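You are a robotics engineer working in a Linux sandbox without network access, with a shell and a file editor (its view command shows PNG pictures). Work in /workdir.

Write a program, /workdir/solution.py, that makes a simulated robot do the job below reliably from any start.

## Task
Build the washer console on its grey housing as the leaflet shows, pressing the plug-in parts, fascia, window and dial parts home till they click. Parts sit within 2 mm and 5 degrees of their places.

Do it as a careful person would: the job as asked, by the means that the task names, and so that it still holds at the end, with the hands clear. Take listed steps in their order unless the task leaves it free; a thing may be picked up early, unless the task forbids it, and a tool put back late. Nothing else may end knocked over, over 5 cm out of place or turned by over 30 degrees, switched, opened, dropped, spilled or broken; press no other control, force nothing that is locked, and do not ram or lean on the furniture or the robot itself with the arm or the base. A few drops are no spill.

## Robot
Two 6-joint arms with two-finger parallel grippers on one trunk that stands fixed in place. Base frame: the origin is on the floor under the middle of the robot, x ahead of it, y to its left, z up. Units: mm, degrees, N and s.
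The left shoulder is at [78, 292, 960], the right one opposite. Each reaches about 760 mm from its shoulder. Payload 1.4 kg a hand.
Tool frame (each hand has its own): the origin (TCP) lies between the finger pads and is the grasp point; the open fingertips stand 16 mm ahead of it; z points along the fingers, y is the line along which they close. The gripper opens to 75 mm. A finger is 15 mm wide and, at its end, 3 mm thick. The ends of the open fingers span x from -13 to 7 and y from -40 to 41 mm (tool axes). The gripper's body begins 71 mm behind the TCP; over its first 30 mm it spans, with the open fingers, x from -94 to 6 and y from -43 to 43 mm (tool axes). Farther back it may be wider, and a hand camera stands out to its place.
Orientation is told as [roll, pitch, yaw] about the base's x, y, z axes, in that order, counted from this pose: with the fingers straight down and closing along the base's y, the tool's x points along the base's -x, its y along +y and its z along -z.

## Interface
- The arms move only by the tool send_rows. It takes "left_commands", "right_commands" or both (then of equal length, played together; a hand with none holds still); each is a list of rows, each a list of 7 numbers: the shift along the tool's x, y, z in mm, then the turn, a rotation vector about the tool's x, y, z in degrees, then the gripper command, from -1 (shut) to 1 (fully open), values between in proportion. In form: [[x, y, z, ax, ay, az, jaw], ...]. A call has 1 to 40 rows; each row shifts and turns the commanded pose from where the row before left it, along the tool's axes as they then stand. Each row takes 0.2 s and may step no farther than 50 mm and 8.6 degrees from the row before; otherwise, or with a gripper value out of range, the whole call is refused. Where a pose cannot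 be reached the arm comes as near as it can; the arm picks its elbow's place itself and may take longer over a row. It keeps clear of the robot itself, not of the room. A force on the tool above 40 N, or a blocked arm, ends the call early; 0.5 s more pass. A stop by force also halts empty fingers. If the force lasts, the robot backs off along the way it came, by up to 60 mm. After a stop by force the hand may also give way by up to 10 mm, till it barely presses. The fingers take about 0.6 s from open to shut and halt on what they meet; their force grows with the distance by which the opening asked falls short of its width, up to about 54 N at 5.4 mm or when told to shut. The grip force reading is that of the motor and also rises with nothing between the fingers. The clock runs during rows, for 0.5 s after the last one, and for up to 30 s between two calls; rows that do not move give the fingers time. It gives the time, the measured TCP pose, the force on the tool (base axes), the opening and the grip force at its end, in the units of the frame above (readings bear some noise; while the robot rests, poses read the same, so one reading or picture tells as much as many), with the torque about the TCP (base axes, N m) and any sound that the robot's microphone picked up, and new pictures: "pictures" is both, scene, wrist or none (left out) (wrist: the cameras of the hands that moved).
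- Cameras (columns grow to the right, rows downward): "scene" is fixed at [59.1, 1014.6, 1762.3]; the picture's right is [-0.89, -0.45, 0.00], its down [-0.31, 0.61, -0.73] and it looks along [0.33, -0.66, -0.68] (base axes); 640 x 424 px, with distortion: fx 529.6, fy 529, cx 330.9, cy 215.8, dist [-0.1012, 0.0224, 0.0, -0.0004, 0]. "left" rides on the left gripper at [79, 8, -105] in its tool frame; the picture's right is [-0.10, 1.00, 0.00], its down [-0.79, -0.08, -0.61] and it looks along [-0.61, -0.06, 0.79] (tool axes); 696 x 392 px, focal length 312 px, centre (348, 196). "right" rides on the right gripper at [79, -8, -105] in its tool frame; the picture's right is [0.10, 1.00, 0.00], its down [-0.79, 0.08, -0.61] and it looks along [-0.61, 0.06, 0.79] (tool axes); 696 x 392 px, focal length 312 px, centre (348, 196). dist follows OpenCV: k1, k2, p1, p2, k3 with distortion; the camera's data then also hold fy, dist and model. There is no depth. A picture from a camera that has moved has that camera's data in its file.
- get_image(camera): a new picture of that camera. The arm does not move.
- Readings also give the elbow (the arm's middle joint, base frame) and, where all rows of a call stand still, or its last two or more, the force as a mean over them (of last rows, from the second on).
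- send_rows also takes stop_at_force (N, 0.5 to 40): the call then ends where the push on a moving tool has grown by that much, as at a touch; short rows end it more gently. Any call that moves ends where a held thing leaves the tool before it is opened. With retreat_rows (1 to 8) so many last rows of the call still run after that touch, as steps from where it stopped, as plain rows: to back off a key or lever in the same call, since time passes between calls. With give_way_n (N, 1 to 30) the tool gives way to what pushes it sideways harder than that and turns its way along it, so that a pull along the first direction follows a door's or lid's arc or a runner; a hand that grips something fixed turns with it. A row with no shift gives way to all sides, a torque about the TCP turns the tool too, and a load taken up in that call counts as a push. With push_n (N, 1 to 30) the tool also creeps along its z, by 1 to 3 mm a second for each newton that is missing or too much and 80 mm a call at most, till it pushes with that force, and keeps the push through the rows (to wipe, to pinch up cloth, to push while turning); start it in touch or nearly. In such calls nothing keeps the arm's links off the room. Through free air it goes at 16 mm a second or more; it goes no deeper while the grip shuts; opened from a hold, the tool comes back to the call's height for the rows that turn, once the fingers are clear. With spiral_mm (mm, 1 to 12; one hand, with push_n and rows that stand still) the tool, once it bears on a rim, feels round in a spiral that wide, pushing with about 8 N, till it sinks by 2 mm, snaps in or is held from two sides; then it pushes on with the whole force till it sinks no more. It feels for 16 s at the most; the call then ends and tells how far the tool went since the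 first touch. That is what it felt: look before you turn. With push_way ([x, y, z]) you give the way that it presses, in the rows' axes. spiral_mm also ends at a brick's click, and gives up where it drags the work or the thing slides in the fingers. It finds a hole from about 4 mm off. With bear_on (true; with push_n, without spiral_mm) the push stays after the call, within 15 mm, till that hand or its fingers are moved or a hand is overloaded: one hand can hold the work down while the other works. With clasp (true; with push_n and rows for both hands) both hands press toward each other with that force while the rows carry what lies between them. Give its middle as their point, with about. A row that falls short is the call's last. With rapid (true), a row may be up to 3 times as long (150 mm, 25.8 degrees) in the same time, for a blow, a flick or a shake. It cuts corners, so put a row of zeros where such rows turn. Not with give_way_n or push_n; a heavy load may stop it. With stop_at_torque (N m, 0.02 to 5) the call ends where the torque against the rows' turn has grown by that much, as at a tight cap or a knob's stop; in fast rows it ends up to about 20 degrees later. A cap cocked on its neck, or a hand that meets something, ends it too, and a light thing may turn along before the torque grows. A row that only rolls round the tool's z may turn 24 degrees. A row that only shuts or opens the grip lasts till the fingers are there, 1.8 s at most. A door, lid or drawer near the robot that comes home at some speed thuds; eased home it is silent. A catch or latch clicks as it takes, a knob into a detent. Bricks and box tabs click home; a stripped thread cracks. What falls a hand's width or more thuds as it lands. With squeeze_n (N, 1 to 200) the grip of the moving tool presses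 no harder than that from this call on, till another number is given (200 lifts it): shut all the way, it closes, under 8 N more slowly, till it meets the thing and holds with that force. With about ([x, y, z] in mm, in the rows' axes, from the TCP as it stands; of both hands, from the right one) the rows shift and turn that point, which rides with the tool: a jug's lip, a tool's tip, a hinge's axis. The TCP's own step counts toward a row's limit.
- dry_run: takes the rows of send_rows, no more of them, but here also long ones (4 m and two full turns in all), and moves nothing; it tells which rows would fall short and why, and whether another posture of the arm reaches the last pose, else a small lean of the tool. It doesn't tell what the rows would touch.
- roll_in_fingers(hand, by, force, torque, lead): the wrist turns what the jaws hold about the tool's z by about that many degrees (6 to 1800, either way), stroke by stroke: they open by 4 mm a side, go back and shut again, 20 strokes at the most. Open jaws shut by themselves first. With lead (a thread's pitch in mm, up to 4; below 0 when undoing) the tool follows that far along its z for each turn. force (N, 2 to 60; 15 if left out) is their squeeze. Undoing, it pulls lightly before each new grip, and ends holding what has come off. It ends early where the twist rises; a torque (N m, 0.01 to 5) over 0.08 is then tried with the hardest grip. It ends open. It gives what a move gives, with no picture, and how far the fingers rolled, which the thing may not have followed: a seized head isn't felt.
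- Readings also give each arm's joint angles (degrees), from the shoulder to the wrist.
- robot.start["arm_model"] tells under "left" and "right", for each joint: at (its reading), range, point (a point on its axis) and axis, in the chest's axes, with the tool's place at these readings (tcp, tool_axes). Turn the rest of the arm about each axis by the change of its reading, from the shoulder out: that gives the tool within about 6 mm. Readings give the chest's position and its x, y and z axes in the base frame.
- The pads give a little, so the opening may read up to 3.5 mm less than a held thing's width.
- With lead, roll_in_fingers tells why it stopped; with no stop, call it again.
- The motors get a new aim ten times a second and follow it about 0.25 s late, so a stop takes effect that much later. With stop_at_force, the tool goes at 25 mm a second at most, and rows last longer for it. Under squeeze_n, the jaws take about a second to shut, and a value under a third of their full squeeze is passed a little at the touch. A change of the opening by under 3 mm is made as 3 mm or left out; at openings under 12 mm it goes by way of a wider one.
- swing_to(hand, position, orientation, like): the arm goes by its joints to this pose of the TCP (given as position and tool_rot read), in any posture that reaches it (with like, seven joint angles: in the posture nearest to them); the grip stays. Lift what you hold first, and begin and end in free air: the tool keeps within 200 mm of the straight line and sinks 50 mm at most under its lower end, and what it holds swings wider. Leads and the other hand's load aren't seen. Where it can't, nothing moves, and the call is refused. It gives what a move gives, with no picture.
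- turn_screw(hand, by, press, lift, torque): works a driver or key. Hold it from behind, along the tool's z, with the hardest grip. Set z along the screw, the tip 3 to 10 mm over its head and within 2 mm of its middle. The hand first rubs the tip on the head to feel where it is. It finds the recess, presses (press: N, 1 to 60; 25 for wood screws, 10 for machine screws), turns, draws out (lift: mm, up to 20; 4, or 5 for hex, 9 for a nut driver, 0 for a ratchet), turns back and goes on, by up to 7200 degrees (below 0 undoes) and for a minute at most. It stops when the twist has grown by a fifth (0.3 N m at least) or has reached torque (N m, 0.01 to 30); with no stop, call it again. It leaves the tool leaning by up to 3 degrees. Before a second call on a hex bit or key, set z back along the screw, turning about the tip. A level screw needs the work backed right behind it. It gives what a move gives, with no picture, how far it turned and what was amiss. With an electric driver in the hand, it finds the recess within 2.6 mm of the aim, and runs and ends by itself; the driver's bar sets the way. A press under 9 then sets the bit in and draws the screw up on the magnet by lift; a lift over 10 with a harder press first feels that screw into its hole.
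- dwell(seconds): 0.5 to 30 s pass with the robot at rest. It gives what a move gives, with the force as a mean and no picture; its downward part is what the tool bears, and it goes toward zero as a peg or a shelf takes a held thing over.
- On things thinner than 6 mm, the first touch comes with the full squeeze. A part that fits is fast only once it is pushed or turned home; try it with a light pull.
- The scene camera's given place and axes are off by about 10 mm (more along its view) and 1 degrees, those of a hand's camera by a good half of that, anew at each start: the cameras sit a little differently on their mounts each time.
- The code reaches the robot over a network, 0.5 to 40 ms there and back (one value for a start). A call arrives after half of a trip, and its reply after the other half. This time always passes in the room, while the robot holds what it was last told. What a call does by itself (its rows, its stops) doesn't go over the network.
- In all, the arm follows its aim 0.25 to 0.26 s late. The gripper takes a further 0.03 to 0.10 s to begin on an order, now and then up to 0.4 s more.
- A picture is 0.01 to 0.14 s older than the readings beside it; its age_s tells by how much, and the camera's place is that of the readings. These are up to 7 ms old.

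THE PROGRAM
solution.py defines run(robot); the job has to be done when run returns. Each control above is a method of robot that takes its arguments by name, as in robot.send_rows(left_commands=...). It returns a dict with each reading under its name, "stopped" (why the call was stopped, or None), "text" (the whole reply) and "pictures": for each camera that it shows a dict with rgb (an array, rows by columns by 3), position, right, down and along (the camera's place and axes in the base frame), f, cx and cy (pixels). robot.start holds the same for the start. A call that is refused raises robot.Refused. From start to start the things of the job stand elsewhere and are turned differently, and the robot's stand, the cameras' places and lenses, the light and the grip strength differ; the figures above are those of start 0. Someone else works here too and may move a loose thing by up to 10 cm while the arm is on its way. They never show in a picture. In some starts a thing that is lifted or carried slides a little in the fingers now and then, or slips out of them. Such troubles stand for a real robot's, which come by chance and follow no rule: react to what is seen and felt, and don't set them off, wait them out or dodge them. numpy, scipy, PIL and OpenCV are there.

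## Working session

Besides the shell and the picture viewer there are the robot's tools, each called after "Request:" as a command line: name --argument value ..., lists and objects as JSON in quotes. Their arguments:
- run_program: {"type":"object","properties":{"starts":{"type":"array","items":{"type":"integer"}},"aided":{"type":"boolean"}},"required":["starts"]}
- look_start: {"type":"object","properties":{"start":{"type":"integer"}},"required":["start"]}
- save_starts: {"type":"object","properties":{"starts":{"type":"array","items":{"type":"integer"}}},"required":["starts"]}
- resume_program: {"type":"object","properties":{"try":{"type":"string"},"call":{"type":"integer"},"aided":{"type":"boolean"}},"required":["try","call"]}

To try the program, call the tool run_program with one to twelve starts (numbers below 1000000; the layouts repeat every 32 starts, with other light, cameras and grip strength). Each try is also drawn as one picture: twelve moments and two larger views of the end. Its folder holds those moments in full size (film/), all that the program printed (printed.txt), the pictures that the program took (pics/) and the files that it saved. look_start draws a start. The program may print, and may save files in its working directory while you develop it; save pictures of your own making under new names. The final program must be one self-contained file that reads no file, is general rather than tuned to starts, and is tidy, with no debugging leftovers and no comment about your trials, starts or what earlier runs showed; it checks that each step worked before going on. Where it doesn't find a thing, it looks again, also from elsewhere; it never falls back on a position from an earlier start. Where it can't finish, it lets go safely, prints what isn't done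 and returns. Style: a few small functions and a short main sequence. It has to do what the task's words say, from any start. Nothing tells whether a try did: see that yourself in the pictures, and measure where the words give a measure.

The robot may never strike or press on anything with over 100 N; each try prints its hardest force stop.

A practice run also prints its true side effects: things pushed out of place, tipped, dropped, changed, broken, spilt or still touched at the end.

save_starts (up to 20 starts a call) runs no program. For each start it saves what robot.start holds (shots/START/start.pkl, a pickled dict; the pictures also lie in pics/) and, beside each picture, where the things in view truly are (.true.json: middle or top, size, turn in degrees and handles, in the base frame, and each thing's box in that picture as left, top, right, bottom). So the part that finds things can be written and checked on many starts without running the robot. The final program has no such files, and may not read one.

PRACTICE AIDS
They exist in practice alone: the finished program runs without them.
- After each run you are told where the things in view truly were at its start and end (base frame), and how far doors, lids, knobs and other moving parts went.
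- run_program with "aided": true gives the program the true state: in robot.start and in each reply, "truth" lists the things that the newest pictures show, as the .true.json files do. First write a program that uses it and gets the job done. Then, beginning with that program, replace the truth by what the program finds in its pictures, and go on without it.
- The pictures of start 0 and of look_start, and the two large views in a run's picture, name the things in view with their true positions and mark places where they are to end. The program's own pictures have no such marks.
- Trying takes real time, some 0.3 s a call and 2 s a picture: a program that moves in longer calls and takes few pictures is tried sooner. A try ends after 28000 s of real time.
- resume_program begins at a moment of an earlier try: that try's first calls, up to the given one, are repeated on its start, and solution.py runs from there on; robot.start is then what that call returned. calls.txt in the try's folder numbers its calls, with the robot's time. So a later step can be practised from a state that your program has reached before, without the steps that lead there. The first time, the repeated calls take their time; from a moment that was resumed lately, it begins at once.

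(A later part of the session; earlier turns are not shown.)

```bash
cd /workdir; cat src/i_find* src/j_look*
```

```text
# ---------------------------------------------------------------- finding things

FOUND = 0.24  # the least score of a thing that is truly there


class Scan:
    """A view made ready for searching: how far each pixel sees, and how odd it looks for what is known to be there."""

    def __init__(self, view, known):
        self.view, self.eye, self.known = view, view.pose[:3, 3], []
        pixels = np.stack(np.meshgrid(*map(np.arange, view.size)), -1)
        self.rays = view.rays(pixels.reshape(-1, 2)).reshape(*pixels.shape[:2], 3).astype(np.float32)
        self.depth = cast([], self.eye, self.rays.reshape(-1, 3))[0].reshape(self.rays.shape[:2]).astype(np.float32)
        self.odd = unlike(view.hues, BLUE_TOP).astype(np.float32)
        hidden = cast([*view.carried(), ROBOT], self.eye, self.rays[2::4, 2::4].reshape(-1, 3))[2] >= 0
        self.depth[widened(cv2.resize(hidden.reshape(self.depth[2::4, 2::4].shape).astype(np.uint8), view.size), 8) > 0] = 0
        for thing in known:
            self.add(thing)

    def add(self, thing):
        """Takes a thing as known. Nothing is looked for on things that aren't modelled closely."""
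        self.known.append(thing)
        at = self.view.project(thing.corners())
        low, high = (np.clip(end, 0, self.view.size).astype(int) for end in (at.min(0) - 8, at.max(0) + 10))
        part = slice(low[1], high[1]), slice(low[0], high[0])
        rays, depth, odd = self.rays[part], self.depth[part], self.odd[part]
        if odd.size and in_sight(self.view, thing, 2000):
            far, colour, which = (a.reshape(*odd.shape, -1) for a in cast([thing], self.eye, rays.reshape(-1, 3)))
            on = ((which[..., 0] == 0) & (far[..., 0] < depth)).astype(np.uint8)
            if thing.kind.rough:
                depth[widened(on, 7) > 0] = 0
            else:
                depth[on > 0] = far[on > 0, 0]
                odd[on > 0] = ndimage.minimum_filter(unlike(self.view.hues[part], colour, thing.kind.vague), 3)[on > 0] * 0.8
                odd[widened(on, 2) > on] *= 0.4

    def gain(self, points, colour=None, vague=1):
        """How odd the points look, less how unlike a colour; and which of them the view shows."""
        at, to = self.view.project(points), points - self.eye
        shown = self.view.shows(at, 0) & (to @ self.view.pose[:3, 2] > 30) & (length(to) < sample(self.depth, at) + 4)
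        return (sample(self.odd, at) - (0 if colour is None else unlike(sample(self.view.hues, at), colour, vague))) * shown, shown

    def worth(self, point):
        """How much the view counts for a place."""
        to = point - self.eye
        return np.abs(to[..., 2]) / length(to) * np.minimum(300 / length(to), 1) ** 2

    def match(self, thing, shifts):
        """For each shift of a thing: the gain over its outline, in square mm, and the area shown."""
        at, far = self.view.project(thing.corners()), length(thing.middle() - self.eye)
        stride = max(np.sqrt(np.prod(np.ptp(at, axis=0)) / 300), 0.8)
        grid = np.mgrid[tuple(slice(low, high, stride) for low, high in zip(at.min(0), at.max(0)))].reshape(2, -1).T
        rays = self.view.rays(grid)
        depth, colour, which = cast([thing] + (self.known if thing.solids[0].clear else []), self.eye, rays)
        if not (which == 0).any():
            return np.zeros((2, len(shifts)))
        area = (stride * far / self.view.focal[0]) ** 2 * (rays @ self.view.pose[:3, 2]) ** 3
        on = which == 0
        return np.array(self.gain(self.eye + rays[on] * depth[on, None] + shifts[:, None], colour[on], thing.kind.vague)) @ area[on]


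def fused(scans, points, *colour):
    """The mean gain at the points over all scans that show them, and how well they are shown."""
    total, weight = np.zeros((2,) + points.shape[:-1], np.float32)
    for scan in scans:
        gain, shown = scan.gain(points, *colour)
        total += gain * scan.worth(points)
        weight += shown * scan.worth(points)
    return total / (weight + 0.05), weight


def candidates(scans, kind, points, usable, count, by_colour):
    """Where on a grid of 2 mm the pictures show the colour and the size of a kind: places and headings."""
    total, (long, wide) = np.zeros(usable.shape, np.float32), np.ptp(Body(kind.solids, np.eye(4)).corners()[:, :2], axis=0)
    colour = kind.colour * (1 if kind.large else SIDE_LIGHT ** 0.5) if by_colour else None
    total[usable] = fused(scans, points[usable], colour, kind.vague)[0]
    total = total if kind.large else total.clip(0)
    span = np.arange(-int(kind.radius / 2) - 5, int(kind.radius / 2) + 6) * 2
    offsets, yaws, fits = np.dstack(np.meshgrid(span, span, indexing="ij")), np.arange(0, 180, 3 if kind.large else 20 if long > wide + 15 else 180), []
    for yaw in yaws:
        outside = (np.abs(offsets @ turn(2, yaw)[:2, :2]) - np.array([long, wide]) / 2).max(-1)
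        inside, around = outside < 0, np.abs(outside - 5) < 5
        weight = 0.7 if kind.large else 0.3 if by_colour else inside.sum() / around.sum()
        fits.append(cv2.filter2D(total, -1, inside - weight * around, borderType=cv2.BORDER_CONSTANT))
    best = np.max(fits, axis=0)
    peaks = np.argwhere((best == ndimage.maximum_filter(best, 9)) & (best > 0.15 * best.max()) & (best > 1))
    peaks = sorted(map(tuple, peaks), key=lambda peak: -best[peak])[:2 if kind.large else count]
    return [(peak, yaws[np.argmax([fitted[peak] for fitted in fits])]) for peak in peaks]


def merit(scans, thing, shifts):
    """For each shift of a thing, its mean gain and its mean area in the scans."""
    weight = np.array([scan.worth(thing.middle()) for scan in scans])
    return np.tensordot(weight / weight.sum(), [scan.match(thing, shifts) for scan in scans], 1)


def explained(scans, thing):
    """How well a thing's outline and colours explain what is odd in the scans, from 0 to 1."""
    gain, area = merit(scans, thing, np.zeros((1, 3)))[:, 0]
    return max(gain / (area + 20), 0) ** 0.5


def turn_by_pin(scans, housing):
    """Turns the bare housing half round if its pin shows at the other end."""
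    pin = np.array([(PIN[0] + x, PIN[1] + y, z) for x in range(-4, 5, 2) for y in range(-4, 5, 2) for z in (8, 11, 14)])
    poses = housing.pose, housing.pose @ turn(2, 180)
    here, there = (fused(scans, apply(pose, pin), np.multiply(KEY_COLOURS["red"], 0.7))[0].clip(0).mean() for pose in poses)
    housing.pose = poses[bool(there > here + 0.01)]


def refined(scans, thing, known, doubt=None, expected=0):
    """Fits a thing to the edges in the scans. Gives its score, from 0 to 1. Where it is expected, its colours count less."""
    views, fits = [scan.view for scan in scans], []
    for _ in range(2):
        if thing.kind is KINDS["housing"]:
            turn_by_pin(scans, thing)
        edges = refit(views, thing, lying_doubt(thing) if doubt is None else doubt, shift(*thing.middle()), known)
        fits.append((max(explained(scans, thing), expected) * (0.5 if thing.kind.rough else edges), thing.pose))
        if not thing.kind.long or not (by := slid([Outline(view, thing, known) for view in views], thing)):
            break
        thing.pose = thing.pose @ shift(by)
    score, thing.pose = max(fits, key=lambda pair: pair[0])
    return score


def best_pose(scans, sought, place, heading_seen, known, thorough):
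    """The best fit of a kind of thing near a place: its score and the thing."""
    kind, tried = sought.kind, []
    around = place + UP * min(kind.height, 12) + np.array([(x, y, 0) for x in (-0.6, 0, 0.6) for y in (-0.6, 0, 0.6)]) * kind.radius
    seen = [scan.gain(around[None], kind.colour)[1].mean() * scan.worth(place) for scan in scans]
    scans = [scans[i] for i in np.argsort(seen)[::-1][:4] if seen[i] > 0.2 * max(seen)]
    shifts = np.array([(x, y, 0) for x in range(-3, 4) for y in range(-3, 4)]) * np.clip(kind.radius / 8, 1.7, 3)
    for rest in (kind.all_rests if sought.fallen else kind.rests) if scans else ():
        yaws = np.arange(0, 360 / (kind.turns if abs(rest[2, 2]) > 0.98 else 1), 180 if kind.large else 10 if kind.radius > 25 else 20)
        things = [Thing(sought.name, shift(*place) @ turn(2, heading_seen + yaw) @ rest, kind) for yaw in yaws]
        gains = np.array([merit(scans, thing, shifts)[0] for thing in things])
        if np.abs(farthest := shifts[gains.max(0).argmax()]).max() == shifts.max() and gains.max() > 0:
            things = [Thing(thing.name, shift(*1.5 * farthest) @ thing.pose, kind) for thing in things]
            gains = np.array([merit(scans, thing, shifts)[0] for thing in things])
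        for number in np.argsort(-gains.max(1))[:3]:
            things[number].pose = shift(*shifts[gains[number].argmax()]) @ things[number].pose
            tried.append((gains[number].max(), 1 if rest is kind.rests[0] else 0.85, things[number]))
    fits = [(likely * refined(scans, thing, known), thing)
            for gain, likely, thing in tried if gain > max(0, 0.7 * max(each[0] for each in tried))]
    for score, thing in sorted(fits, key=lambda pair: -pair[0])[:thorough * (2 - kind.large)]:
        if score > 0.02 and may_lean(score, thing, known):
            fits.append(leaning(scans, thing, known))
        if score > 0.15 and abs(thing.pose[2, 2]) < 0.98:
            body = shift(*apply(thing.pose, kind.solids[0].middle))
            twin = Thing(thing.name, body @ turn(2, 180) @ inv(body) @ thing.pose, kind)
            fits.append((0.85 * refined(scans, twin, known), twin))
    return max(fits, key=lambda pair: pair[0], default=(0, None))


def may_lean(score, thing, known):
    poor = score < (FOUND + 0.1 if thing.kind.large else 0.45)
    return poor and bool(thing.kind.grips) and min(other.distance(apply(thing.pose, thing.kind.surface)).min() for other in known) < 6


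def leaning(scans, thing, known, expected=0):
    """The best fit of a part that may lean on another thing: its score and the part."""
    relief, tried, large = Relief(known), [], thing.kind.large
    shifts = np.array([(x, y, 0) for x in range(-2, 3) for y in range(-2, 3)]) * (4 if large else 2)
    frame = shift(*thing.middle()) @ turn(2, heading(thing.pose[:3, 0]))
    steepness = np.minimum(45 / np.ptp(apply(inv(frame), thing.corners()), axis=0)[[1, 0, 2]], 1)
    tilts = [apply(turn(2, way), (tilt, 0, 0)) * steepness for way in range(0, 360, 45) for tilt in (15, 35, 60)[:2 + large]]
    for tilt in tilts + [np.zeros(3)] * large:
        guess = Thing(thing.name, resting(relief, Thing(thing.name, frame @ twist(np.r_[0, 0, 0, tilt]) @ inv(frame) @ thing.pose)))
        gains = merit(scans, guess, shifts)[0]
        guess.pose = shift(*shifts[gains.argmax()]) @ guess.pose
        tried.append((gains.max(), guess))
    fits = [(0.85 * refined(scans, guess, known, np.array([2, 2, 2, 8, 8, 8]) * (1 + large), expected), guess)
            for _, guess in sorted(tried, key=lambda pair: -pair[0])[:4]]
    return max(fits, key=lambda pair: pair[0])


def fits_in(world, scans, sought, area, by_colour, thorough):
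    """Scores and things: where in an area some like-sized things may be, the likeliest first."""
    known, large = scans[0].known, sought[0].kind.large
    grid = np.dstack(np.meshgrid(*[np.arange(a, b, 2.0) for a, b in zip(*area)], indexing="ij"))
    under = Relief([thing for thing in known if not (large or thing.kind.rough)])
    floor = np.dstack([grid, ndimage.median_filter(under.top[cell_of(grid)], 5)])
    usable = world.table[cell_of(grid)] & (large or fused(scans, floor + 5 * UP)[0] > 0.2)
    counts = collections.Counter(thing.name for thing in sought)
    fits = [best_pose(scans, thing, floor[cell] + lift * UP, yaw, known, thorough)
            for thing in {thing.name: thing for thing in sought}.values() for lift in thing.kind.lifts
            for cell, yaw in candidates(scans, thing.kind, floor + (lift + thing.kind.level) * UP, usable, counts[thing.name] + 3, by_colour)]
    return sorted(fits, key=lambda pair: -pair[0])


def search_once(world, scans, names, area, by_colour=True, thorough=False):
    """Adds to the world those of some like-sized things that it finds in an area. Gives the names left."""
    found, left = [], list(names)
    for score, thing in fits_in(world, scans, [Thing(name, np.eye(4)) for name in names], area, by_colour, thorough):
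        if score > FOUND and thing.name in left and not any(overlap(thing, other) for other in found):
            found.append(thing)
            left.remove(thing.name)
    world.things += found
    for scan, thing in itertools.product(scans, found):
        scan.add(thing)
    return left


def search(world, scans, names, area):
    """Looks for the large things one by one, then for the small ones as long as any turn up. Gives the names left."""
    large = sorted((name for name in names if KINDS[name].large), key=lambda name: -KINDS[name].bulk)
    missing = [name for name in large if search_once(world, scans, [name], area)]
    small, before = [name for name in names if name not in large], []
    while small and small != before:
        before = small
        for by_colour, thorough in ((True, False), (True, True), (False, True)):
            if small == before:
                small = search_once(world, scans, small, area, by_colour, thorough)
    return missing + small


def overlap(a, b):
    return min(a.distance(b.middle()[None])[0], b.distance(a.middle()[None])[0]) < 2


def map_table(world, scans):
    """Notes where the table top is, and where it is bare."""
    grid = np.dstack([*np.meshgrid(*[np.arange(0, n, 4) + c for n, c in zip(CELLS, CORNER)], indexing="ij"), np.full(CELLS // 4, TABLE)])
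    odd, weight = fused(scans, grid)
    bare = cv2.morphologyEx(((odd < 0.4) & (weight > 0.05)).astype(np.uint8), cv2.MORPH_OPEN, np.ones((5, 5)))
    _, labels, sizes, _ = cv2.connectedComponentsWithStats(bare)
    wide = np.argwhere(np.isin(labels, 1 + np.flatnonzero(sizes[1:, 4] > 0.1 * sizes[1:, 4].max())))
    table = cv2.fillConvexPoly(np.zeros_like(bare), cv2.boxPoints(cv2.minAreaRect(wide[:, ::-1].astype(np.int32))).astype(np.int32), 1)
    world.table, world.bare = (np.kron(cells, np.ones((4, 4))) > 0 for cells in (cv2.erode(table, np.ones((5, 5))), bare & table))


def adjust(world, views):
    """Fits the joints' flaws and the things to all the views at once."""
    things = [thing for thing in world.things if not thing.kind.rough]
    for reaches in ((6, 5, 4), (4, 3, 3), (3, 2, 2)):
        frees = [Flaws(arm, views) for arm in world.arms] + [Free([thing], lying_doubt(thing) * [8, 8, 1, 1, 1, 8], shift(*thing.middle())) for thing in things]
        frees += [Free([view], np.array([0.4, 0.4, 0.4, 0.1, 0.1, 0.1]), view.pose) for view in views]
        fit([outline for view in views for outline in outlines_in(view, things)], frees, reaches)
        for view in views:
            view.arm.place(view)


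# ---------------------------------------------------------------- looking over the table

NAMES = [step[0] for step in STEPS] + ["housing", "plug tray", "dial tray", "board rest", "leaflet", "bin"]
WHOLE, NOWHERE = ((170, -720), (1060, 720)), np.eye(4)
# The left hand's poses, mirrored for the right: the arm's heading, how far out, height, yaw and lean.
SURVEY = [(0, 200, 900, 0, -20), (0, 280, 950, -30, 0), (20, 440, 900, -90, -20), (-20, 440, 900, -60, 0),
          (-35, 330, 860, 0, 40), (-20, 440, 1000, 30, 20), (0, 360, 950, 30, 0), (0, 360, 950, 90, -20),
          (-20, 360, 950, 90, -20)]


def survey(world):
    """Looks over the table with both hands, calibrates the arms by what they see, and finds the things."""
    views = [arm.look(fresh=False) for arm in world.arms]
    for arm in world.arms[::-1]:
        park(world, arm)
    for arm in world.arms:
        arm.jaw = NARROW
        for way, out, z, yaw, leaning in SURVEY:
            with contextlib.suppress(Trouble):
                travel(world, arm, shift(60, 300 * arm.sign) @ turn(2, way * arm.sign) @ hand_pose((out, 0, z), yaw * arm.sign, leaning))
                views.append(arm.look())
        park(world, arm)
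        find_mount(arm, [view for view in views if view.arm is arm])
    align(world.arms, views)
    for large in (True, False):
        map_table(world, [Scan(view, []) for view in views])
        search(world, [Scan(view, world.things) for view in views], [name for name in NAMES if KINDS[name].large == large], WHOLE)
        adjust(world, views)
    if unknown(world):
        look_for(world, unknown(world), sweep(world))
    world.things += [Thing(name, NOWHERE) for name in unknown(world)]
    taken_soon = Relief([thing for thing in world.things if thing.kind.grips and thing.name != "board"]).top
    world.bare |= world.table & (widened(np.uint8(taken_soon > TABLE), 14) > 0)


def look_around(world, point, up, count=3):
    """Views of a point from about `up` above it and from different sides, by the nearer of the free hands."""
    views = []
    for arm in sorted(world.arms, key=lambda arm: -arm.sign * point[1]):
        if views or arm.held:
            continue
        poses, eyes = viewpoints(world, arm, point, (up, up + 50), (60, 110, 160, 220, 300, 380))
        sights, arm.jaw = unit(eyes - point), NARROW
        worth = sights[:, 2] ** 0.5 / length(eyes - point)
        for _ in range(count + 3):
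            if len(views) == count or not worth.any():
                break
            best = worth.argmax()
            worth *= np.minimum(length(sights - sights[best]) / 0.9, 1)
            with contextlib.suppress(Trouble):
                travel(world, arm, poses[best])
                observe(world, [arm])
                views.append(arm.view)
    return views


def sweep(world):
    """Close views of the whole table."""
    return [view for y in (-480, -290, -100, 100, 290, 480) for x in (280, 470, 660)
            for view in look_around(world, np.array([x, y, TABLE]), 200, 1)]


def look_for(world, names, views):
    """Searches some views for things that are not known yet."""
    if views:
        search(world, [Scan(view, world.things) for view in views], names, WHOLE)


def unknown(world):
    """The names of the parts that haven't been found."""
    wanted = collections.Counter(NAMES[:len(STEPS) + 1])
    return list((wanted - collections.Counter(thing.name for thing in world.things)).elements())


def topmost(world, thing):
    """The large thing that shows best of a thing and what is built onto it."""
    return max((each for each in world.group(thing) if each is thing or each.kind.bulk > 5000), key=lambda each: each.middle()[2])


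def as_one(group):
    """A single thing with the shape of a thing and all that is built onto it."""
    base = group[0]
    solids = [solid.moved(apply(inv(base.pose), each.pose[:3, 3])) for each in group for solid in each.solids]
    return Thing(base.name, base.pose, Kind(solids, base.kind.colour) if group[1:] else base.kind, base.fallen)


def sightings(world, thing, known, views, area):
    """Scores and things, the best first: where in an area the views may show a thing, or where it was last."""
    if not views:
        return []
    scans = [Scan(view, known) for view in views]
    fits = [(refined(scans, thing, known, expected=0.7), thing)] if any(in_sight(view, thing) for view in views) else []
    if fits and may_lean(fits[0][0], thing, known):
        fits.append(leaning(scans, thing, known, expected=0.6))
    for by_colour in (True, False):
        if all(score < (FOUND + 0.1 if thing.kind.large or not by_colour else 1) for score, _ in fits):
            fits += fits_in(world, scans, [thing], area, by_colour, True)
    return sorted((pair for pair in fits if pair[0] > 0), key=lambda pair: -pair[0])


def find_again(world, thing):
    """Finds a thing anew, with all that is built onto it: where it was, farther off, anywhere, or by a close look at likely places."""
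    group, views = world.group(thing), []
    known, radius = [other for other in world.things if other not in group], thing.kind.radius
    spots = [(thing.middle(), 140, 30), (thing.middle(), 240, 160), (None, 0, 0)]
    for spot, up, reach in spots:
        views += look_around(world, spot, up + radius / 2) if up else sweep(world)
        fits = sightings(world, as_one(group), known, views, spot[:2] + np.array([[-1], [1]]) * (reach + radius) if up else WHOLE)
        if fits and fits[0][0] > FOUND:
            move = fits[0][1].pose @ inv(thing.pose)
            thing.alarms *= length(fits[0][1].pose[:3, 3] - thing.pose[:3, 3]) < 3
            for each in group:
                each.pose = move @ each.pose
            return
        for _, guess in fits if not up else ():
            if len(spots) < 9 and all(length(guess.middle() - other) > 30 for other, _, _ in spots[3:]):
                spots.append((guess.middle(), 140, 30))
    raise Lost(f"the {thing.name} can't be found")


def check_there(world, arm, thing):
    """Looks at a loose thing, and gives up on it if it is not where it was."""
    outlines = observe(world, [arm])
    shown, edges = sum(len(outline.local) for outline in outlines if outline.body is thing) > 25, support(outlines, thing)
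    share = explained([Scan(arm.view, [other for other in world.things if other is not thing])], thing)
    if shown and edges + max(share, edges / 2) < 0.7 * 0.8 ** thing.alarms or thing.kind.long and thing.alarms < 2 and slid(outlines, thing):
        thing.alarms += 1
        raise Trouble(f"the {thing.name} has moved")


def check_load(world, eyes):
    """Looks at what the first of the arms holds, and finds it anew if it has slid in the fingers."""
    arm, part = eyes[0], eyes[0].held
    outlines = observe(world, eyes, (0, -4, 4) if eyes[1:] else (0,))
    tool, swing = arm.tool(), min(12, 250 / part.kind.radius)
    guesses = [tool @ shift(5 * x, 0, 5 * z) @ turn(1, swing * pitch) @ arm.in_hand
               for x, z, pitch in itertools.product((0, -1, 1), repeat=3)]
    before, corners = part.pose, part.corners()
    best_guess(world, eyes, part, guesses, GRIP_DOUBT * [2, 1, 2, 1, 2, 1], tool)
    plain = length(arm.view.project(part.corners()) - arm.view.project(corners)).max() > 3
    if 1.5 < length(part.corners() - corners).max() < (99 if plain else 5.5):
        arm.in_hand = inv(tool) @ part.pose
        return observe(world, eyes)
    part.pose = before
    return outlines


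def misfit(part, place):
    """How far a part's foot is beside its place and above it, at the worst."""
    foot = part.kind.foot
    off = apply(inv(place) @ part.pose, foot) - foot
    return np.array([length(off[:, :2].mean(0) if part.kind.turns == ROUND else off[:, :2]).max(), off[:, 2].max()])
```

```bash
cd /workdir; cat src/k_work* src/f_plan*
```

```text
# ---------------------------------------------------------------- handling the parts

SQUEEZE = 30
ASIDE = [(0, 0), (0, 0), (1.2, 0), (-1.2, 0), (0, 1.2), (0, -1.2)]


def check_reach(world, arm, pose):
    """Asks the robot whether the arm can get to a pose."""
    if not arm.can_follow(clear_route(world, arm, raised(pose, 40)) + [pose]):
        arm.setbacks.append((pose, 3))
        raise Trouble("a pose is out of reach")


def take(world, part, move):
    """Grips a part and lifts it."""
    arm, part.pose = move.arm, move.pick
    arm.grip(move.width + 9)
    travel(world, arm, raised(part.pose @ move.grasp, 40))
    check_there(world, arm, part)
    check_reach(world, arm, part.pose @ move.grasp)
    check_reach(world, arm, move.put @ move.grasp)
    arm.settle(raised(part.pose @ move.grasp, 14), within=1.5)
    check_there(world, arm, part)
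    arm.settle(part.pose @ move.grasp, size=0.8)
    arm.grip(0, squeeze_n=SQUEEZE)
    if not 0.75 * move.width - 1 < arm.width < move.width + 3:
        arm.grip(move.width + 9)
        raise Trouble(f"the {part.name} is not in the fingers")
    arm.held, arm.in_hand, arm.gripped = part, inv(arm.tool()) @ part.pose, arm.width
    arm.in_hand[1, 3] -= (arm.in_hand @ move.grasp)[1, 3]
    arm.move([raised(arm.tool(), 35)], step=12)
    observe(world, [arm])


def carry(world, arm, pose):
    travel(world, arm, pose @ inv(arm.in_hand))


def let_go(arm, gap):
    """Opens the fingers by `gap` and lifts them clear."""
    arm.held = None
    arm.grip(arm.width + gap)
    arm.ease(raised(arm.tool(), 10), 0.4)
    arm.move([raised(arm.tool(), 22)], step=12)


def set_down(world, arm, pose):
    """Stands the held part on the table."""
    part = arm.held
    carry(world, arm, raised(pose, 25))
    check_load(world, [arm])
    if not has_room(world, arm, raised(pose, 2)):
        pose = standing(part)
    arm.settle(raised(pose, 8) @ inv(arm.in_hand), within=1.5)
    observe(world, [arm])
    arm.ease(raised(pose, -1.5) @ inv(arm.in_hand), 0.6)
    part.pose = standing(part)
    let_go(arm, 9)


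def call_watcher(world, arm, place):
    """Brings the other hand to where it can watch the work. Gives the arms that look on."""
    other = world.other(arm)
    other.jaw = NARROW
    for pose in watch_poses(world, other, arm, place)[:4]:
        with contextlib.suppress(Trouble):
            travel(world, other, pose)
            return [arm, other]
    return [arm]


def line_up(world, eyes, place, within):
    """Holds the part at `place()` till the pictures no longer change where the hand has to be."""
    arm = eyes[0]
    for _ in range(4):
        before = arm.as_told(place() @ inv(arm.in_hand))
        arm.settle(place() @ inv(arm.in_hand), within, tries=2)
        observe(world, eyes)
        if length((arm.as_told(place() @ inv(arm.in_hand)) - before)[:2, 3]) < within:
            return


def lower(arm, place, high, low):
    """Lowers the held part with a small shake, which helps it to find its way in."""
    steps = int(high - low)
    heights = np.r_[np.linspace(high, low, steps), low, low, low]
    arm.shake([raised(place, height) @ inv(arm.in_hand) for height in heights], [0.5] * steps + [0.35, 0.2, 0])


def check_housing(world, eyes, outlines):
    """Finds the housing anew, and gives up on the move, if the pictures don't show it where it was."""
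    housing = world.named("housing")[0]
    top = topmost(world, housing)
    if support(outlines, top) < 0.15 or housing.alarms < 2 and slid(outlines, top):
        housing.alarms += 1
        for arm in eyes[::-1]:
            park(world, arm)
        find_again(world, housing)
        raise Trouble("the housing has moved")


def is_in_mouth(part, place):
    beside, above = misfit(part, place)
    return beside < 2 and above < part.kind.entry + 1.5


def fit_in(world, arm, host, seat, clicks):
    """Puts the held part into its seat on `host`, and presses it till it clicks if it is of that kind."""
    part, kind, heard, eyes = arm.held, arm.held.kind, arm.clicks, [arm]
    high = headroom(world.relief(part), kind, host.pose @ seat)
    carry(world, arm, raised(host.pose @ seat, high))
    for number, aside in enumerate(ASIDE):
        if len(eyes) == 1:
            eyes = call_watcher(world, arm, host.pose @ seat)
        check_housing(world, eyes, check_load(world, eyes))
        if not has_room(world, arm, raised(host.pose @ seat, kind.loose)):
            raise Trouble(f"the {part.name} has slid too far in the fingers")
        if not number and high > kind.entry + 25:
            line_up(world, eyes, lambda: raised(host.pose @ seat, high - 10), 2)
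        line_up(world, eyes, lambda: raised(host.pose @ shift(*aside) @ seat, kind.entry + 3.5), 0.8)
        lower(arm, host.pose @ shift(*aside) @ seat, kind.entry + 3.5, kind.loose - 3)
        observe(world, eyes)
        if not clicks and misfit(part, host.pose @ seat)[1] < (2.2 if kind.radius > 100 else 4 + kind.loose / 3):
            return eyes
        if clicks and arm.clicks == heard and is_in_mouth(part, host.pose @ seat):
            park(world, world.other(arm))
            eyes = [arm]
            arm.press(host.pose @ seat @ inv(arm.in_hand), apply(host.pose @ seat, (*clicks, 0)), 24 if kind.loose else 31)
            if kind.loose and arm.clicks == heard:
                part.pose = raised(host.pose @ seat, 1.5)
                let_go(arm, 5)
                raise Trouble(f"the {part.name} lies in its seat but has not clicked")
        if clicks and arm.clicks > heard:
            return eyes
        arm.ease(raised(host.pose @ seat, kind.entry + 8) @ inv(arm.in_hand), 0.5)
    raise Trouble(f"the {part.name} does not go in")


def poke(world, part, point):
    """Presses with the fingertips on a part that lies in the mouth of its seat. Gives whether it clicked."""
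    arm, tool, opening = way_to_poke(world, part, point)
    hold = inv(part.pose) @ tool
    arm.grip(opening)
    travel(world, arm, raised(tool, 30))
    observe(world, [arm])
    arm.settle(raised(part.pose @ hold, 8))
    observe(world, [arm])
    arm.ease(raised(part.pose @ hold, -1), 0.5)
    clicked = arm.press(raised(part.pose @ hold, -2), apply(part.pose, (*point, part.kind.height)))
    arm.move([raised(arm.tool(), 30)], step=10)
    return clicked


def drag(world, part, arm, tool, pull):
    """Lays the shut fingers on a part that can't be gripped where it lies, and draws it along."""
    hold = inv(part.pose) @ tool
    arm.grip(6)
    travel(world, arm, raised(tool, 30))
    check_there(world, arm, part)
    arm.setbacks.append((tool, 0.4))
    arm.settle(raised(part.pose @ hold, 10), within=1.5, size=0.6)
    check_there(world, arm, part)
    arm.ease(raised(part.pose @ hold, -1), 0.4)
    way = [shift(*pull * share) @ part.pose @ hold for share in (0, *np.linspace(0, 1, 8), 1, 1)]
    forces = [1] + [2.5] * 8 + [1, 0]
    part.pose = shift(*pull) @ part.pose
    arm.send([arm.pressing(pose, apply(pose, (0, 0, 16)), force) for pose, force in zip(way, forces)], step=4)
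    arm.move([raised(way[-1], 35)], step=10)


def is_seated(world, eyes, part):
    """Whether a part that doesn't click has gone all the way down to its place."""
    place = inv(part.host.pose) @ part.pose
    observe(world, eyes)
    guesses = [raised(part.pose, height) for height in (0, 4, 8, 12)]
    edges = best_guess(world, eyes, part, guesses, np.r_[1, 1, 1.5, np.full(3, 40 / part.kind.radius)], shift(*part.middle()))
    return edges > 0.2 and misfit(part, part.host.pose @ place)[1] < 2 + part.kind.loose / 3


def put_aside(world, arm):
    """Stands the held part on a bare spot near by, as it lies in the fingers; failing that, on what is under it."""
    part, relief = arm.held, world.relief(arm.held)
    puts = places_aside(world, relief, part)
    cost = awkwardness(arm, relief, raised(puts, 2) @ inv(arm.in_hand), np.full(len(puts), round(arm.width) + 6))
    cost += length(puts[:, :3, 3] - part.pose[:3, 3]) / 300 + length(puts[:, :3, 0] - part.pose[:3, 0])
    for _ in range(5):
        if np.isfinite(cost.min(initial=np.inf)):
            put = puts[cost.argmin()]
            cost[length(puts[:, :3, 3] - put[:3, 3]) < 60] = np.inf
            with contextlib.suppress(Trouble):
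                return set_down(world, arm, put)
    arm.ease(resting(relief, part) @ inv(arm.in_hand), 0.4)
    let_go(arm, 9)


def recover(world):
    """Lifts the hands clear, and puts down what they still hold."""
    for arm in world.arms:
        with contextlib.suppress(Trouble):
            arm.send([arm.aim] * 5)
        with contextlib.suppress(Trouble):
            if arm.has_lost_load():
                part, arm.held = arm.held, None
                part.pose, part.fallen = resting(world.relief(part), part), True
                arm.grip(arm.gripped + 4)
            if arm.tool()[2, 3] < TABLE + 90:
                arm.move([raised(arm.tool(), 30)], step=10)
    for arm in world.arms:
        if arm.held:
            with contextlib.suppress(Trouble):
                put_aside(world, arm)


def locate(world, part):
    """Takes a fresh look at a loose part, and one more if it had moved."""
    before = part.middle()
    find_again(world, part)
    if length(part.middle() - before) > 20:
        find_again(world, part)


def carry_out(world, part, move, host=None, clicks=None):
    """Makes one move with a part. Gives whether it is built in then."""
    arm, heard = move.arm, move.arm.clicks
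    seat = inv(host.pose) @ raised(move.put, -part.kind.loose) if move.final else None
    try:
        take(world, part, move)
        if not move.final:
            set_down(world, arm, move.put)
            return False
        eyes = fit_in(world, arm, host, seat, clicks)
    except Trouble:
        if not (clicks and move.final and arm.clicks > heard):
            arm.setbacks.append(((move.put if arm.held else move.pick) @ move.grasp, 0.4))
            raise
    part.pose, part.host = host.pose @ seat, host
    with contextlib.suppress(Trouble):
        let_go(arm, 5)
        if not clicks and not is_seated(world, eyes, part):
            part.host = None
        park(world, world.other(arm))
    return part.host is host


def lies_at(part, place):
    """Whether a loose part lies in the mouth of its place, in any of the turns in which it looks the same."""
    return any(is_in_mouth(part, place @ turn(2, yaw)) for yaw in np.linspace(0, 360, part.kind.turns, endpoint=False))


def clear_beside(world, part):
    """Moves aside the loose part that lies nearest to one that the hands can't get at."""
    gaps = {other: other.distance(part.corners()).min() for other in world.things
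            if other.kind.grips and not other.host and other is not part}
    nearest = min(gaps, key=gaps.get, default=None)
    if gaps.get(nearest, np.inf) > 80:
        raise Trouble(f"no way to take the {part.name}")
    find_again(world, nearest)
    if not (move := rough_move(world, nearest)):
        raise Trouble(f"the {nearest.name} is in the way of the {part.name}")
    carry_out(world, nearest, move)


def advance(world, part, host, place, clicks):
    """Brings a part one move nearer to its place. Gives whether it is built in then."""
    move = next_move(world, part, host.pose @ shift(*place))
    if (not move or move.cost > 6) and (way := way_to_drag(world, part)):
        drag(world, part, *way)
    elif not move:
        clear_beside(world, part)
    else:
        return carry_out(world, part, move, host, clicks)
    return False


def install(world, name, host_name, place, clicks):
    """One step of the leaflet. It begins anew, from a fresh look, whenever something goes wrong."""
    part = min((thing for thing in world.named(name) if not thing.host), key=lambda thing: abs(thing.middle()[0] - 250))
    host, why, poked = world.named(host_name)[0], f"the {name} does not stay in its place", False
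    for _ in range(14):
        try:
            if any(arm.held for arm in world.arms):
                raise Trouble(why)
            locate(world, part)
            if world.group(host) == [host] and not host.host:
                find_again(world, host)
            poked = clicks and not poked and lies_at(part, host.pose @ shift(*place))
            if poke(world, part, clicks) if poked else advance(world, part, host, place, clicks):
                part.pose, part.host = host.pose @ shift(*place), host
                return
        except Trouble as trouble:
            why = str(trouble)
            recover(world)
    raise Lost(why)


def run(robot):
    world, to_do = World(robot), list(STEPS)
    try:
        survey(world)
        lay = world.named("board")[0].middle()
        while to_do:
            install(world, *to_do[0])
            if to_do.pop(0) is STEPS[0] and not world.named("board rest"):
                look_for(world, ["board rest"], look_around(world, lay, 220))
    except (Trouble, Lost) as trouble:
        print(f"Stopped: {trouble}. Not built in: {', '.join(step[0] for step in to_do)}.")
        recover(world)
    for arm in world.arms * 2:
        with contextlib.suppress(Trouble):
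            park(world, arm)


# ---------------------------------------------------------------- room to move, and plans

ROBOT = Body([box(0, 0, 332, 860, 797, 856), box(0, 0, 130, 400, 700, 1300),
              disc(60, 300, 110, 700, 1000), disc(60, -300, 110, 700, 1000)], np.eye(4))
CORNER, CELLS = np.array([-200, -1000]), np.array([1300, 2000])


def widened(cells, by):
    return cv2.dilate(cells, cv2.getStructuringElement(cv2.MORPH_ELLIPSE, (2 * by + 1, 2 * by + 1)))


def cell_of(points):
    return tuple(np.moveaxis(np.clip((points[..., :2] - CORNER + 0.5).astype(int), 0, CELLS - 1), -1, 0))


def heights(body):
    """The cells under a body, and its height over each."""
    if not np.array_equal(getattr(body, "measured_at", None), body.pose):
        x, y = cell_of(body.corners())
        cells = slice(max(x.min() - 1, 0), x.max() + 2), slice(max(y.min() - 1, 0), y.max() + 2)
        grid = np.stack(np.meshgrid(*[np.arange(n)[s] for n, s in zip(CELLS, cells)], indexing="ij"), -1) + CORNER
        eye = np.r_[grid.mean((0, 1)), 9e4]
        rays = unit(np.c_[grid.reshape(-1, 2), np.full(grid.size // 2, TABLE)] - eye)
        body.measured_at = body.pose.copy()
        body.heights = cells, (eye[2] + cast([body], eye, rays)[0] * rays[:, 2]).reshape(grid.shape[:2])
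    return body.heights


class Relief:
    """How high the things stand over each square millimetre of the table."""

    def __init__(self, bodies):
        self.top = np.full(CELLS, TABLE, np.float32)
        for cells, height in map(heights, [ROBOT, *bodies]):
            self.top[cells] = np.maximum(self.top[cells], height)
        self.widened = functools.cache(functools.partial(widened, self.top))

    def room(self, poses, points, by):
        """For each pose, how far its points stay above all that stands within `by` of them."""
        out = [np.zeros(0)]
< truncated lines 355-419 >
... tool's poses in the part's frame, the widths, and a cost for each."""
    found, part = [], Body(kind.solids, np.eye(4))
    for (x, y, z, width, way, depth), spin in itertools.product(kind.grips, (90, -90)[:1 + (kind.turns == 1)]):
        points = np.vstack(hand_points(width + 4))
        for tilt in range(-180, 180, 5):
            pose = shift(x, y, z) @ turn(2, way + spin) @ turn(1, -tilt) @ DOWN @ shift(-1, 0, depth - 16)
            if part.distance(apply(pose, points)).min() > 0.5:
                found.append((pose, width, 0.3 / depth + 0.002 * width))
    return [np.array(column) for column in zip(*found)]


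Move = collections.namedtuple("Move", "arm grasp width pick put final cost")


def ways_to_hold(arms, relief, kind, pose, slack):
    """For each arm and grasp: its cost with the part at `pose`, and the part's pose in its best turn about z."""
    holds, widths, _ = grasps(kind)
    count = kind.turns if abs(pose[2, 2]) > 0.8 else min(kind.turns, 2)
    if count < kind.turns:
        pose = pose @ turn(2, heading((pose[2, 1], -pose[2, 0])))
    turned = np.array([pose @ turn(2, 360 * i / count) for i in range(count)])
    tools, openings = (turned[:, None] @ holds).reshape(-1, 4, 4), np.tile(np.minimum(widths + slack, 75), count)
    lift = max(50, headroom(relief, kind, pose))
    cost = np.hstack([(awkwardness(arm, relief, tools, openings, lift) + (lean(tools) / 90) ** 2).reshape(count, -1) for arm in arms])
    return cost.min(0), turned[cost.argmin(0)]


def free_poses(world, relief, kind, levels):
    """Poses on bare table, spread over the reach of both arms, for a part that lies as in one of the poses `levels`."""
    room = ndimage.distance_transform_edt(((relief.top <= TABLE) & world.bare)[::4, ::4]) * 4
    poses = []
    for x, y, level in itertools.product((260, 380, 500), (-450, -300, -150, 0, 150, 300, 450), levels):
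        near = np.array([(x + dx, y + dy) for dx in range(-60, 61, 12) for dy in range(-72, 73, 12)])
        for yaw in range(0, 360 // kind.turns if abs(level[2, 2]) > 0.98 else 360, 30):
            pose = turn(2, yaw) @ shift(*-apply(level, kind.middle)[:2]) @ level
            free = room[tuple(i // 4 for i in cell_of(near[:, None] + apply(pose, kind.surface[::7])[:, :2]))].min(1)
            if free.max() > 16:
                poses.append(shift(*near[np.argmax(np.minimum(free, 48) - 0.1 * length(near - (x, y)))]) @ pose)
    return np.reshape(poses, (-1, 4, 4))


def places_aside(world, relief, part):
    """Poses on bare table for a part, tilted as it is."""
    poses = free_poses(world, relief, part.kind, [standing(part)])
    return np.vstack([poses @ turn(2, yaw) for yaw in np.linspace(0, 360, part.kind.turns if abs(part.pose[2, 2]) > 0.98 else 1, endpoint=False)])


def pinches(part):
    """Tool poses at a part's grips and all around its top, the widths between the pads there, and a cost for each."""
    points = apply(part.pose, part.kind.surface)
    middle = np.r_[part.middle()[:2], max(points[:, 2].mean(), points[:, 2].max() - 16)]
    middle += part.pose[:3, 0] * 24 * (part.name == "board")
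    found = [(part.pose @ hold, width, cost - 0.5) for hold, width, cost in zip(*grasps(part.kind))]
    for yaw, roll, leaning in itertools.product(range(0, 360, 15), range(-20, 21, 10), range(-30, 56, 5)):
        tool = shift(*middle) @ turn(2, heading(part.pose[:3, 0]) + yaw) @ turn(0, roll) @ turn(1, -leaning) @ DOWN @ shift(-1, 0, -16)
        x, y, z = apply(inv(tool), points).T
        for depth in (-3, 0, 3, 6):
            held, near = (y[(np.abs(x) < 8) & (z < ahead + depth)] for ahead in (15, 20))
            if len(held) and np.ptp(near) < min(69, np.ptp(held) + 3):
                flat = min(np.mean(held < held.min() + 1), np.mean(held > held.max() - 1))
                cost = np.ptp(held) / 30 + abs(roll) / 20 - depth / 12 - flat ** 0.5
                found.append((tool @ shift(0, (held.min() + held.max()) / 2, depth), round(np.ptp(held)), cost))
    return [np.array(column) for column in zip(*found)]


def rough_move(world, part):
    """A move, if any, that only brings a part to a better spot, held across its middle in any way that the hand can.

    A long part that stands on its edge is set down tipped, so that it comes to lie flat.
    """
    relief, (tools, widths, skew) = world.relief(part), pinches(part)
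    openings, tip = np.minimum(widths + 9, 75), -42 * np.round(part.pose[2, 1] / 1.7) * part.kind.long
    cost = np.array([awkwardness(arm, relief, tools, openings) + skew for arm in world.arms])
    puts = places_aside(world, relief, Thing(part.name, part.pose @ turn(0, tip)))
    ranked = np.c_[np.unravel_index(np.argsort(cost, axis=None), cost.shape)][:np.isfinite(cost).sum()]
    clear = (pair for pair in ranked if part.distance(apply(tools[pair[1]], hand_points(openings[pair[1]])[0])).min() > 0.5)
    for side, number in itertools.islice(clear, 60):
        arm, grasp = world.arms[side], inv(part.pose) @ tools[number]
        worth = awkwardness(arm, relief, puts @ grasp, np.full(len(puts), openings[number]), gripping=not tip)
        worth += np.abs(length(puts[:, :2, 3] - [60, 300 * arm.sign]) - 380) / 150
        if np.isfinite(worth.min(initial=np.inf)):
            return Move(arm, grasp, widths[number], part.pose, puts[worth.argmin()], False, cost[side, number])
    return None


def next_move(world, part, goal):
    """The first move on the best way to `goal`, if any: straight there, or to a bare spot where the part is taken anew."""
    kind, arms = part.kind, world.arms
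    relief = world.relief(part)
    holds, widths, grasp_cost = grasps(kind)
    first, picks = ways_to_hold(arms, relief, kind, part.pose, 9)
    to_go, puts = ways_to_hold(arms, relief, kind, raised(goal, kind.loose), 4)
    to_go, final = 2 * to_go + np.tile(grasp_cost, 2), np.ones(len(first), bool)
    levels = [raised(rest, TABLE) for rest in kind.rests]
    if (first + to_go).min() > 1.5 and len(stops := free_poses(world, relief, kind, levels)):
        cost, poses = (np.array(a) for a in zip(*[ways_to_hold(arms, relief, kind, stop, 9) for stop in stops]))
        detour = np.array([length(stop[:3, 3] - part.middle()) + length((stop - goal)[:3, 3]) for stop in stops]) / 3000
        for _ in range(4):
            through = cost + ((cost + to_go).min(1) + 1 + detour)[:, None] + np.tile(grasp_cost, 2)
            better = np.flatnonzero(through.min(0) < to_go)
            to_go[better], final[better] = through.min(0)[better], False
            puts[better] = poses[through.argmin(0)[better], better]
    best = np.argmin(first + to_go)
    if not np.isfinite(first[best] + to_go[best]):
        return rough_move(world, part)
    side, number = divmod(best, len(holds))
    return Move(arms[side], holds[number], widths[number], picks[best], puts[best], final[best], first[best])


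def way_to_poke(world, part, point):
    """The arm, its pose and the opening with which the fingertips press best on the top of a part."""
    relief, top = world.relief(part), apply(part.pose, (*point, part.kind.height))
    width = part.kind.grips[0][3] if part.kind.turns == ROUND else min(grip[3] for grip in part.kind.grips)
    opening = round(min(0.68 * width, width - 10))
    tools = np.array([hand_pose(top, yaw, leaning) @ shift(-1 - 5 * np.sign(leaning), 0, -16)
                      for yaw in range(0, 360, 15) for leaning in range(-20, 50, 10)])
    cost = np.array([awkwardness(arm, relief, tools, np.full(len(tools), opening)) + (lean(tools) / 60) ** 2 for arm in world.arms])
    if not np.isfinite(cost.min()):
        raise Trouble(f"no way to press the {part.name}")
    side, number = np.unravel_index(cost.argmin(), cost.shape)
    return world.arms[side], tools[number], opening


def way_to_drag(world, part):
    """The arm and its poses, if any, with which the shut fingers rest on a part and draw it over the table to a better spot."""
    relief, middle = world.relief(part), part.middle()
    arm = world.arms[int(middle[1] < 0)]
    outward = middle[:2] - [60, 300 * arm.sign]
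    size = np.max((part.corners() - middle)[:, :2] @ unit(outward))
    ways = np.array(list(itertools.product((8, 5, 2, -3, -8, -14), range(-20, 21, 10), range(0, 75, 5), range(-90, 91, 15))))
    tools = np.array([shift(*middle) @ turn(2, heading(outward)) @ hand_pose((size + beyond, 0, 0), yaw, leaning)
                      @ turn(2, spin) @ shift(-1, 0, -16) for beyond, yaw, leaning, spin in ways])
    tools[:, 2, 3] -= Relief([part]).room(tools, hand_points(6)[0], 0)
    cost = awkwardness(arm, relief, tools, np.full(len(tools), 6), 30, gripping=False) - ways[:, 0] / 8 + np.abs(ways[:, 2:]).sum(1) / 300
    tools, cost = tools[np.isfinite(cost)], cost[np.isfinite(cost)]
    pulls = [apply(turn(2, way), (-70 * unit(outward) @ np.eye(2, 3))) for way in range(0, 360, 20)]
    for pull in sorted(pulls, key=lambda pull: abs(length(outward + pull[:2]) - 400)) if len(tools) else ():
        steps = np.array([shift(*pull * share) for share in np.linspace(0.15, 1, 7)])
        if (world.table[cell_of(middle + 1.4 * pull)] and relief.room(steps @ part.pose, part.kind.surface, 1).min() > -1
                and relief.room(steps[-1:] @ part.pose, part.kind.surface, 12)[0] > -1):
            total = cost + np.max([awkwardness(arm, relief, step @ tools, np.full(len(tools), 6), 30, gripping=False) for step in steps], axis=0)
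            if np.isfinite(total.min()):
                return arm, tools[total.argmin()], pull
    return None


def hand_pose(position, yaw=0, leaning=0):
    return shift(*position) @ turn(2, yaw) @ turn(1, -leaning) @ DOWN


def ready_pose(arm, way, out=330, z=900):
    """The hand over the table, `out` from the arm's foot along the heading `way`."""
    return shift(60, 300 * arm.sign) @ turn(2, way) @ hand_pose((out, 0, z))


def route(arm, relief, stations, slack):
    """Poses through the stations, by the joints' shortest way, lifted over what stands there. None if it can't be."""
    stand = arm.stand()
    angles = joints(arm.sign, inv(stand) @ np.array(stations))
    path = stand @ np.array([links(arm.sign, q)[-1] for a, b in itertools.pairwise(angles)
                             for q in np.linspace(a, b, int(np.abs(b - a).max() / 2.5) + 2)])
    close, sparse = hand_points(round(arm.width))
    points = np.vstack([close[::5], sparse] + ([apply(arm.in_hand, skin(arm.held.solids, 15))] if arm.held else []))
    margin = 20 + (arm.held.kind.radius / 8 if arm.held else 0)
    lift = ndimage.maximum_filter1d((margin - relief.room(path, points, 18)).clip(0, 170), 5)
    for _ in range(14):
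        lifted = path + lift[:, None, None] * (shift(z=1) - np.eye(4))
        lift *= np.where(leeway(arm, lifted) > -3, 1, 0.87)
    if np.min(relief.room(lifted[2:-2], points, 6 - slack // 2), initial=99) < 4 or leeway(arm, lifted[2:]).min(initial=0) < -6 - slack:
        return None
    return [lifted[0]] * 2 * int(lift[0] > 0) + [*lifted[:-1:3]] + [lifted[-1]] * (1 + 2 * int(lift[-1] > 0)) + [stations[-1]]


def clear_route(world, arm, pose, slacks=(0,)):
    """Poses that take the hand to `pose` over the things and clear of the other arm. Slack lessens the margins."""
    other, here, relief = world.other(arm), arm.tool(), world.relief(arm.held)
    ways = [-arm.sign * joints(arm.sign, end)[0] for end in (arm.told, pose)]
    detours = [[], [ready_pose(arm, np.mean(ways), 380)]]
    detours += [[ready_pose(arm, way, out, z) for way in ways] for out, z in ((380, 900), (260, 940), (450, 940))]
    for slack, by_way_of in itertools.product(slacks, detours):
        path, least = route(arm, relief, [here, *by_way_of, pose], slack), min(15, arm.gap(here, other) - 3) - 3 * slack
        if path and min(arm.gap(step, other) for step in path) > least and arm.can_follow(path):
            return path
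    raise Trouble(f"no clear way for the {arm.side} arm")


def travel(world, arm, pose):
    """Takes the hand to a pose. The other arm goes out of the way first, unless it holds something."""
    if not world.other(arm).held:
        with contextlib.suppress(Trouble):
            park(world, world.other(arm))
    if length((arm.tool() - pose)[:3, 3]) > 80:
        arm.drift = np.eye(4)
    arm.glide(clear_route(world, arm, pose, (0, 6) if arm.held else (0,)))


def park(world, arm):
    pose = ready_pose(arm, 50 * arm.sign, 280, 920)
    if length((arm.tool() - pose)[:3, 3]) > 30:
        arm.drift = np.eye(4)
        arm.glide(clear_route(world, arm, pose, (0, 6)))


def viewpoints(world, arm, point, ups, outs=(120, 150, 190, 240, 300, 380)):
    """Poses of the hand, clear of the things, in which its camera shows a point; and the camera's places."""
    eyes = point + np.array([(out * np.cos(a), out * np.sin(a), up) for a in np.radians(range(0, 360, 15)) for out in outs for up in ups])
    stances = [hand_pose((0, 0, 0), yaw, leaning) @ shift(*-arm.mount[:3, 3]) for yaw in range(-36, 37, 12) for leaning in range(-20, 51, 10)]
    poses = (np.array([shift(*eye) @ turn(2, heading(point - eye)) for eye in eyes])[:, None] @ stances).reshape(-1, 4, 4)
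    eyes = np.repeat(eyes, len(stances), axis=0)
    x, y, z = np.einsum("nji,nj->in", (poses @ arm.mount)[:, :3, :3], point - eyes)
    across, down = np.abs(x / z), y / z
    fair = np.flatnonzero((across < 0.8) & (down > -0.42) & (down < np.clip(across - 0.35, -0.15, 0.3)) & (leeway(arm, poses) > 6))
    relief = world.relief(world.other(arm).held)
    fair = fair[relief.room(poses[fair], np.vstack(hand_points(8))[::3], 20) > 25]
    fair = fair[np.argsort(across[fair])]
    return poses[fair], eyes[fair]


def watch_poses(world, arm, holder, place):
    """Poses from which `arm` sees well, from the side, how the other arm's load meets its place. The best come first."""
    part, work = holder.held, place @ inv(holder.in_hand)
    marks = apply(raised(place, part.kind.entry), part.kind.foot)
    bodies = [thing for thing in world.things if thing is not part]
    bodies += [Body(finger_solids(holder.width) + PALM, raised(work, part.kind.entry)), Body(part.solids, raised(place, part.kind.entry))]
    poses, eyes = viewpoints(world, arm, marks.mean(0), (115, 150, 200))
    sights, own = marks.mean(0) - eyes, unit(marks.mean(0) - (work @ holder.mount)[:3, 3])
    worth = length(np.cross(unit(sights), own)) * length(unit(sights)[:, :2]) ** 0.5 / length(sights)
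    found = {}
    for number in np.argsort(-worth, kind="stable"):
        if len(found) > 2 and worth[number] < max(seen for seen, _ in found.values()):
            break
        eye, to = tuple(eyes[number]), marks - eyes[number]
        if eye not in found and min(arm.gap(poses[number], holder, raised(work, up)) for up in (0, 50)) > 25:
            shown = cast(bodies, eyes[number], unit(to))[0] > length(to) - 2 * part.kind.foot_size
            found[eye] = worth[number] * (shown.mean() + 0.1), poses[number]
    return [pose for _, pose in sorted(found.values(), key=lambda pair: -pair[0])]
```

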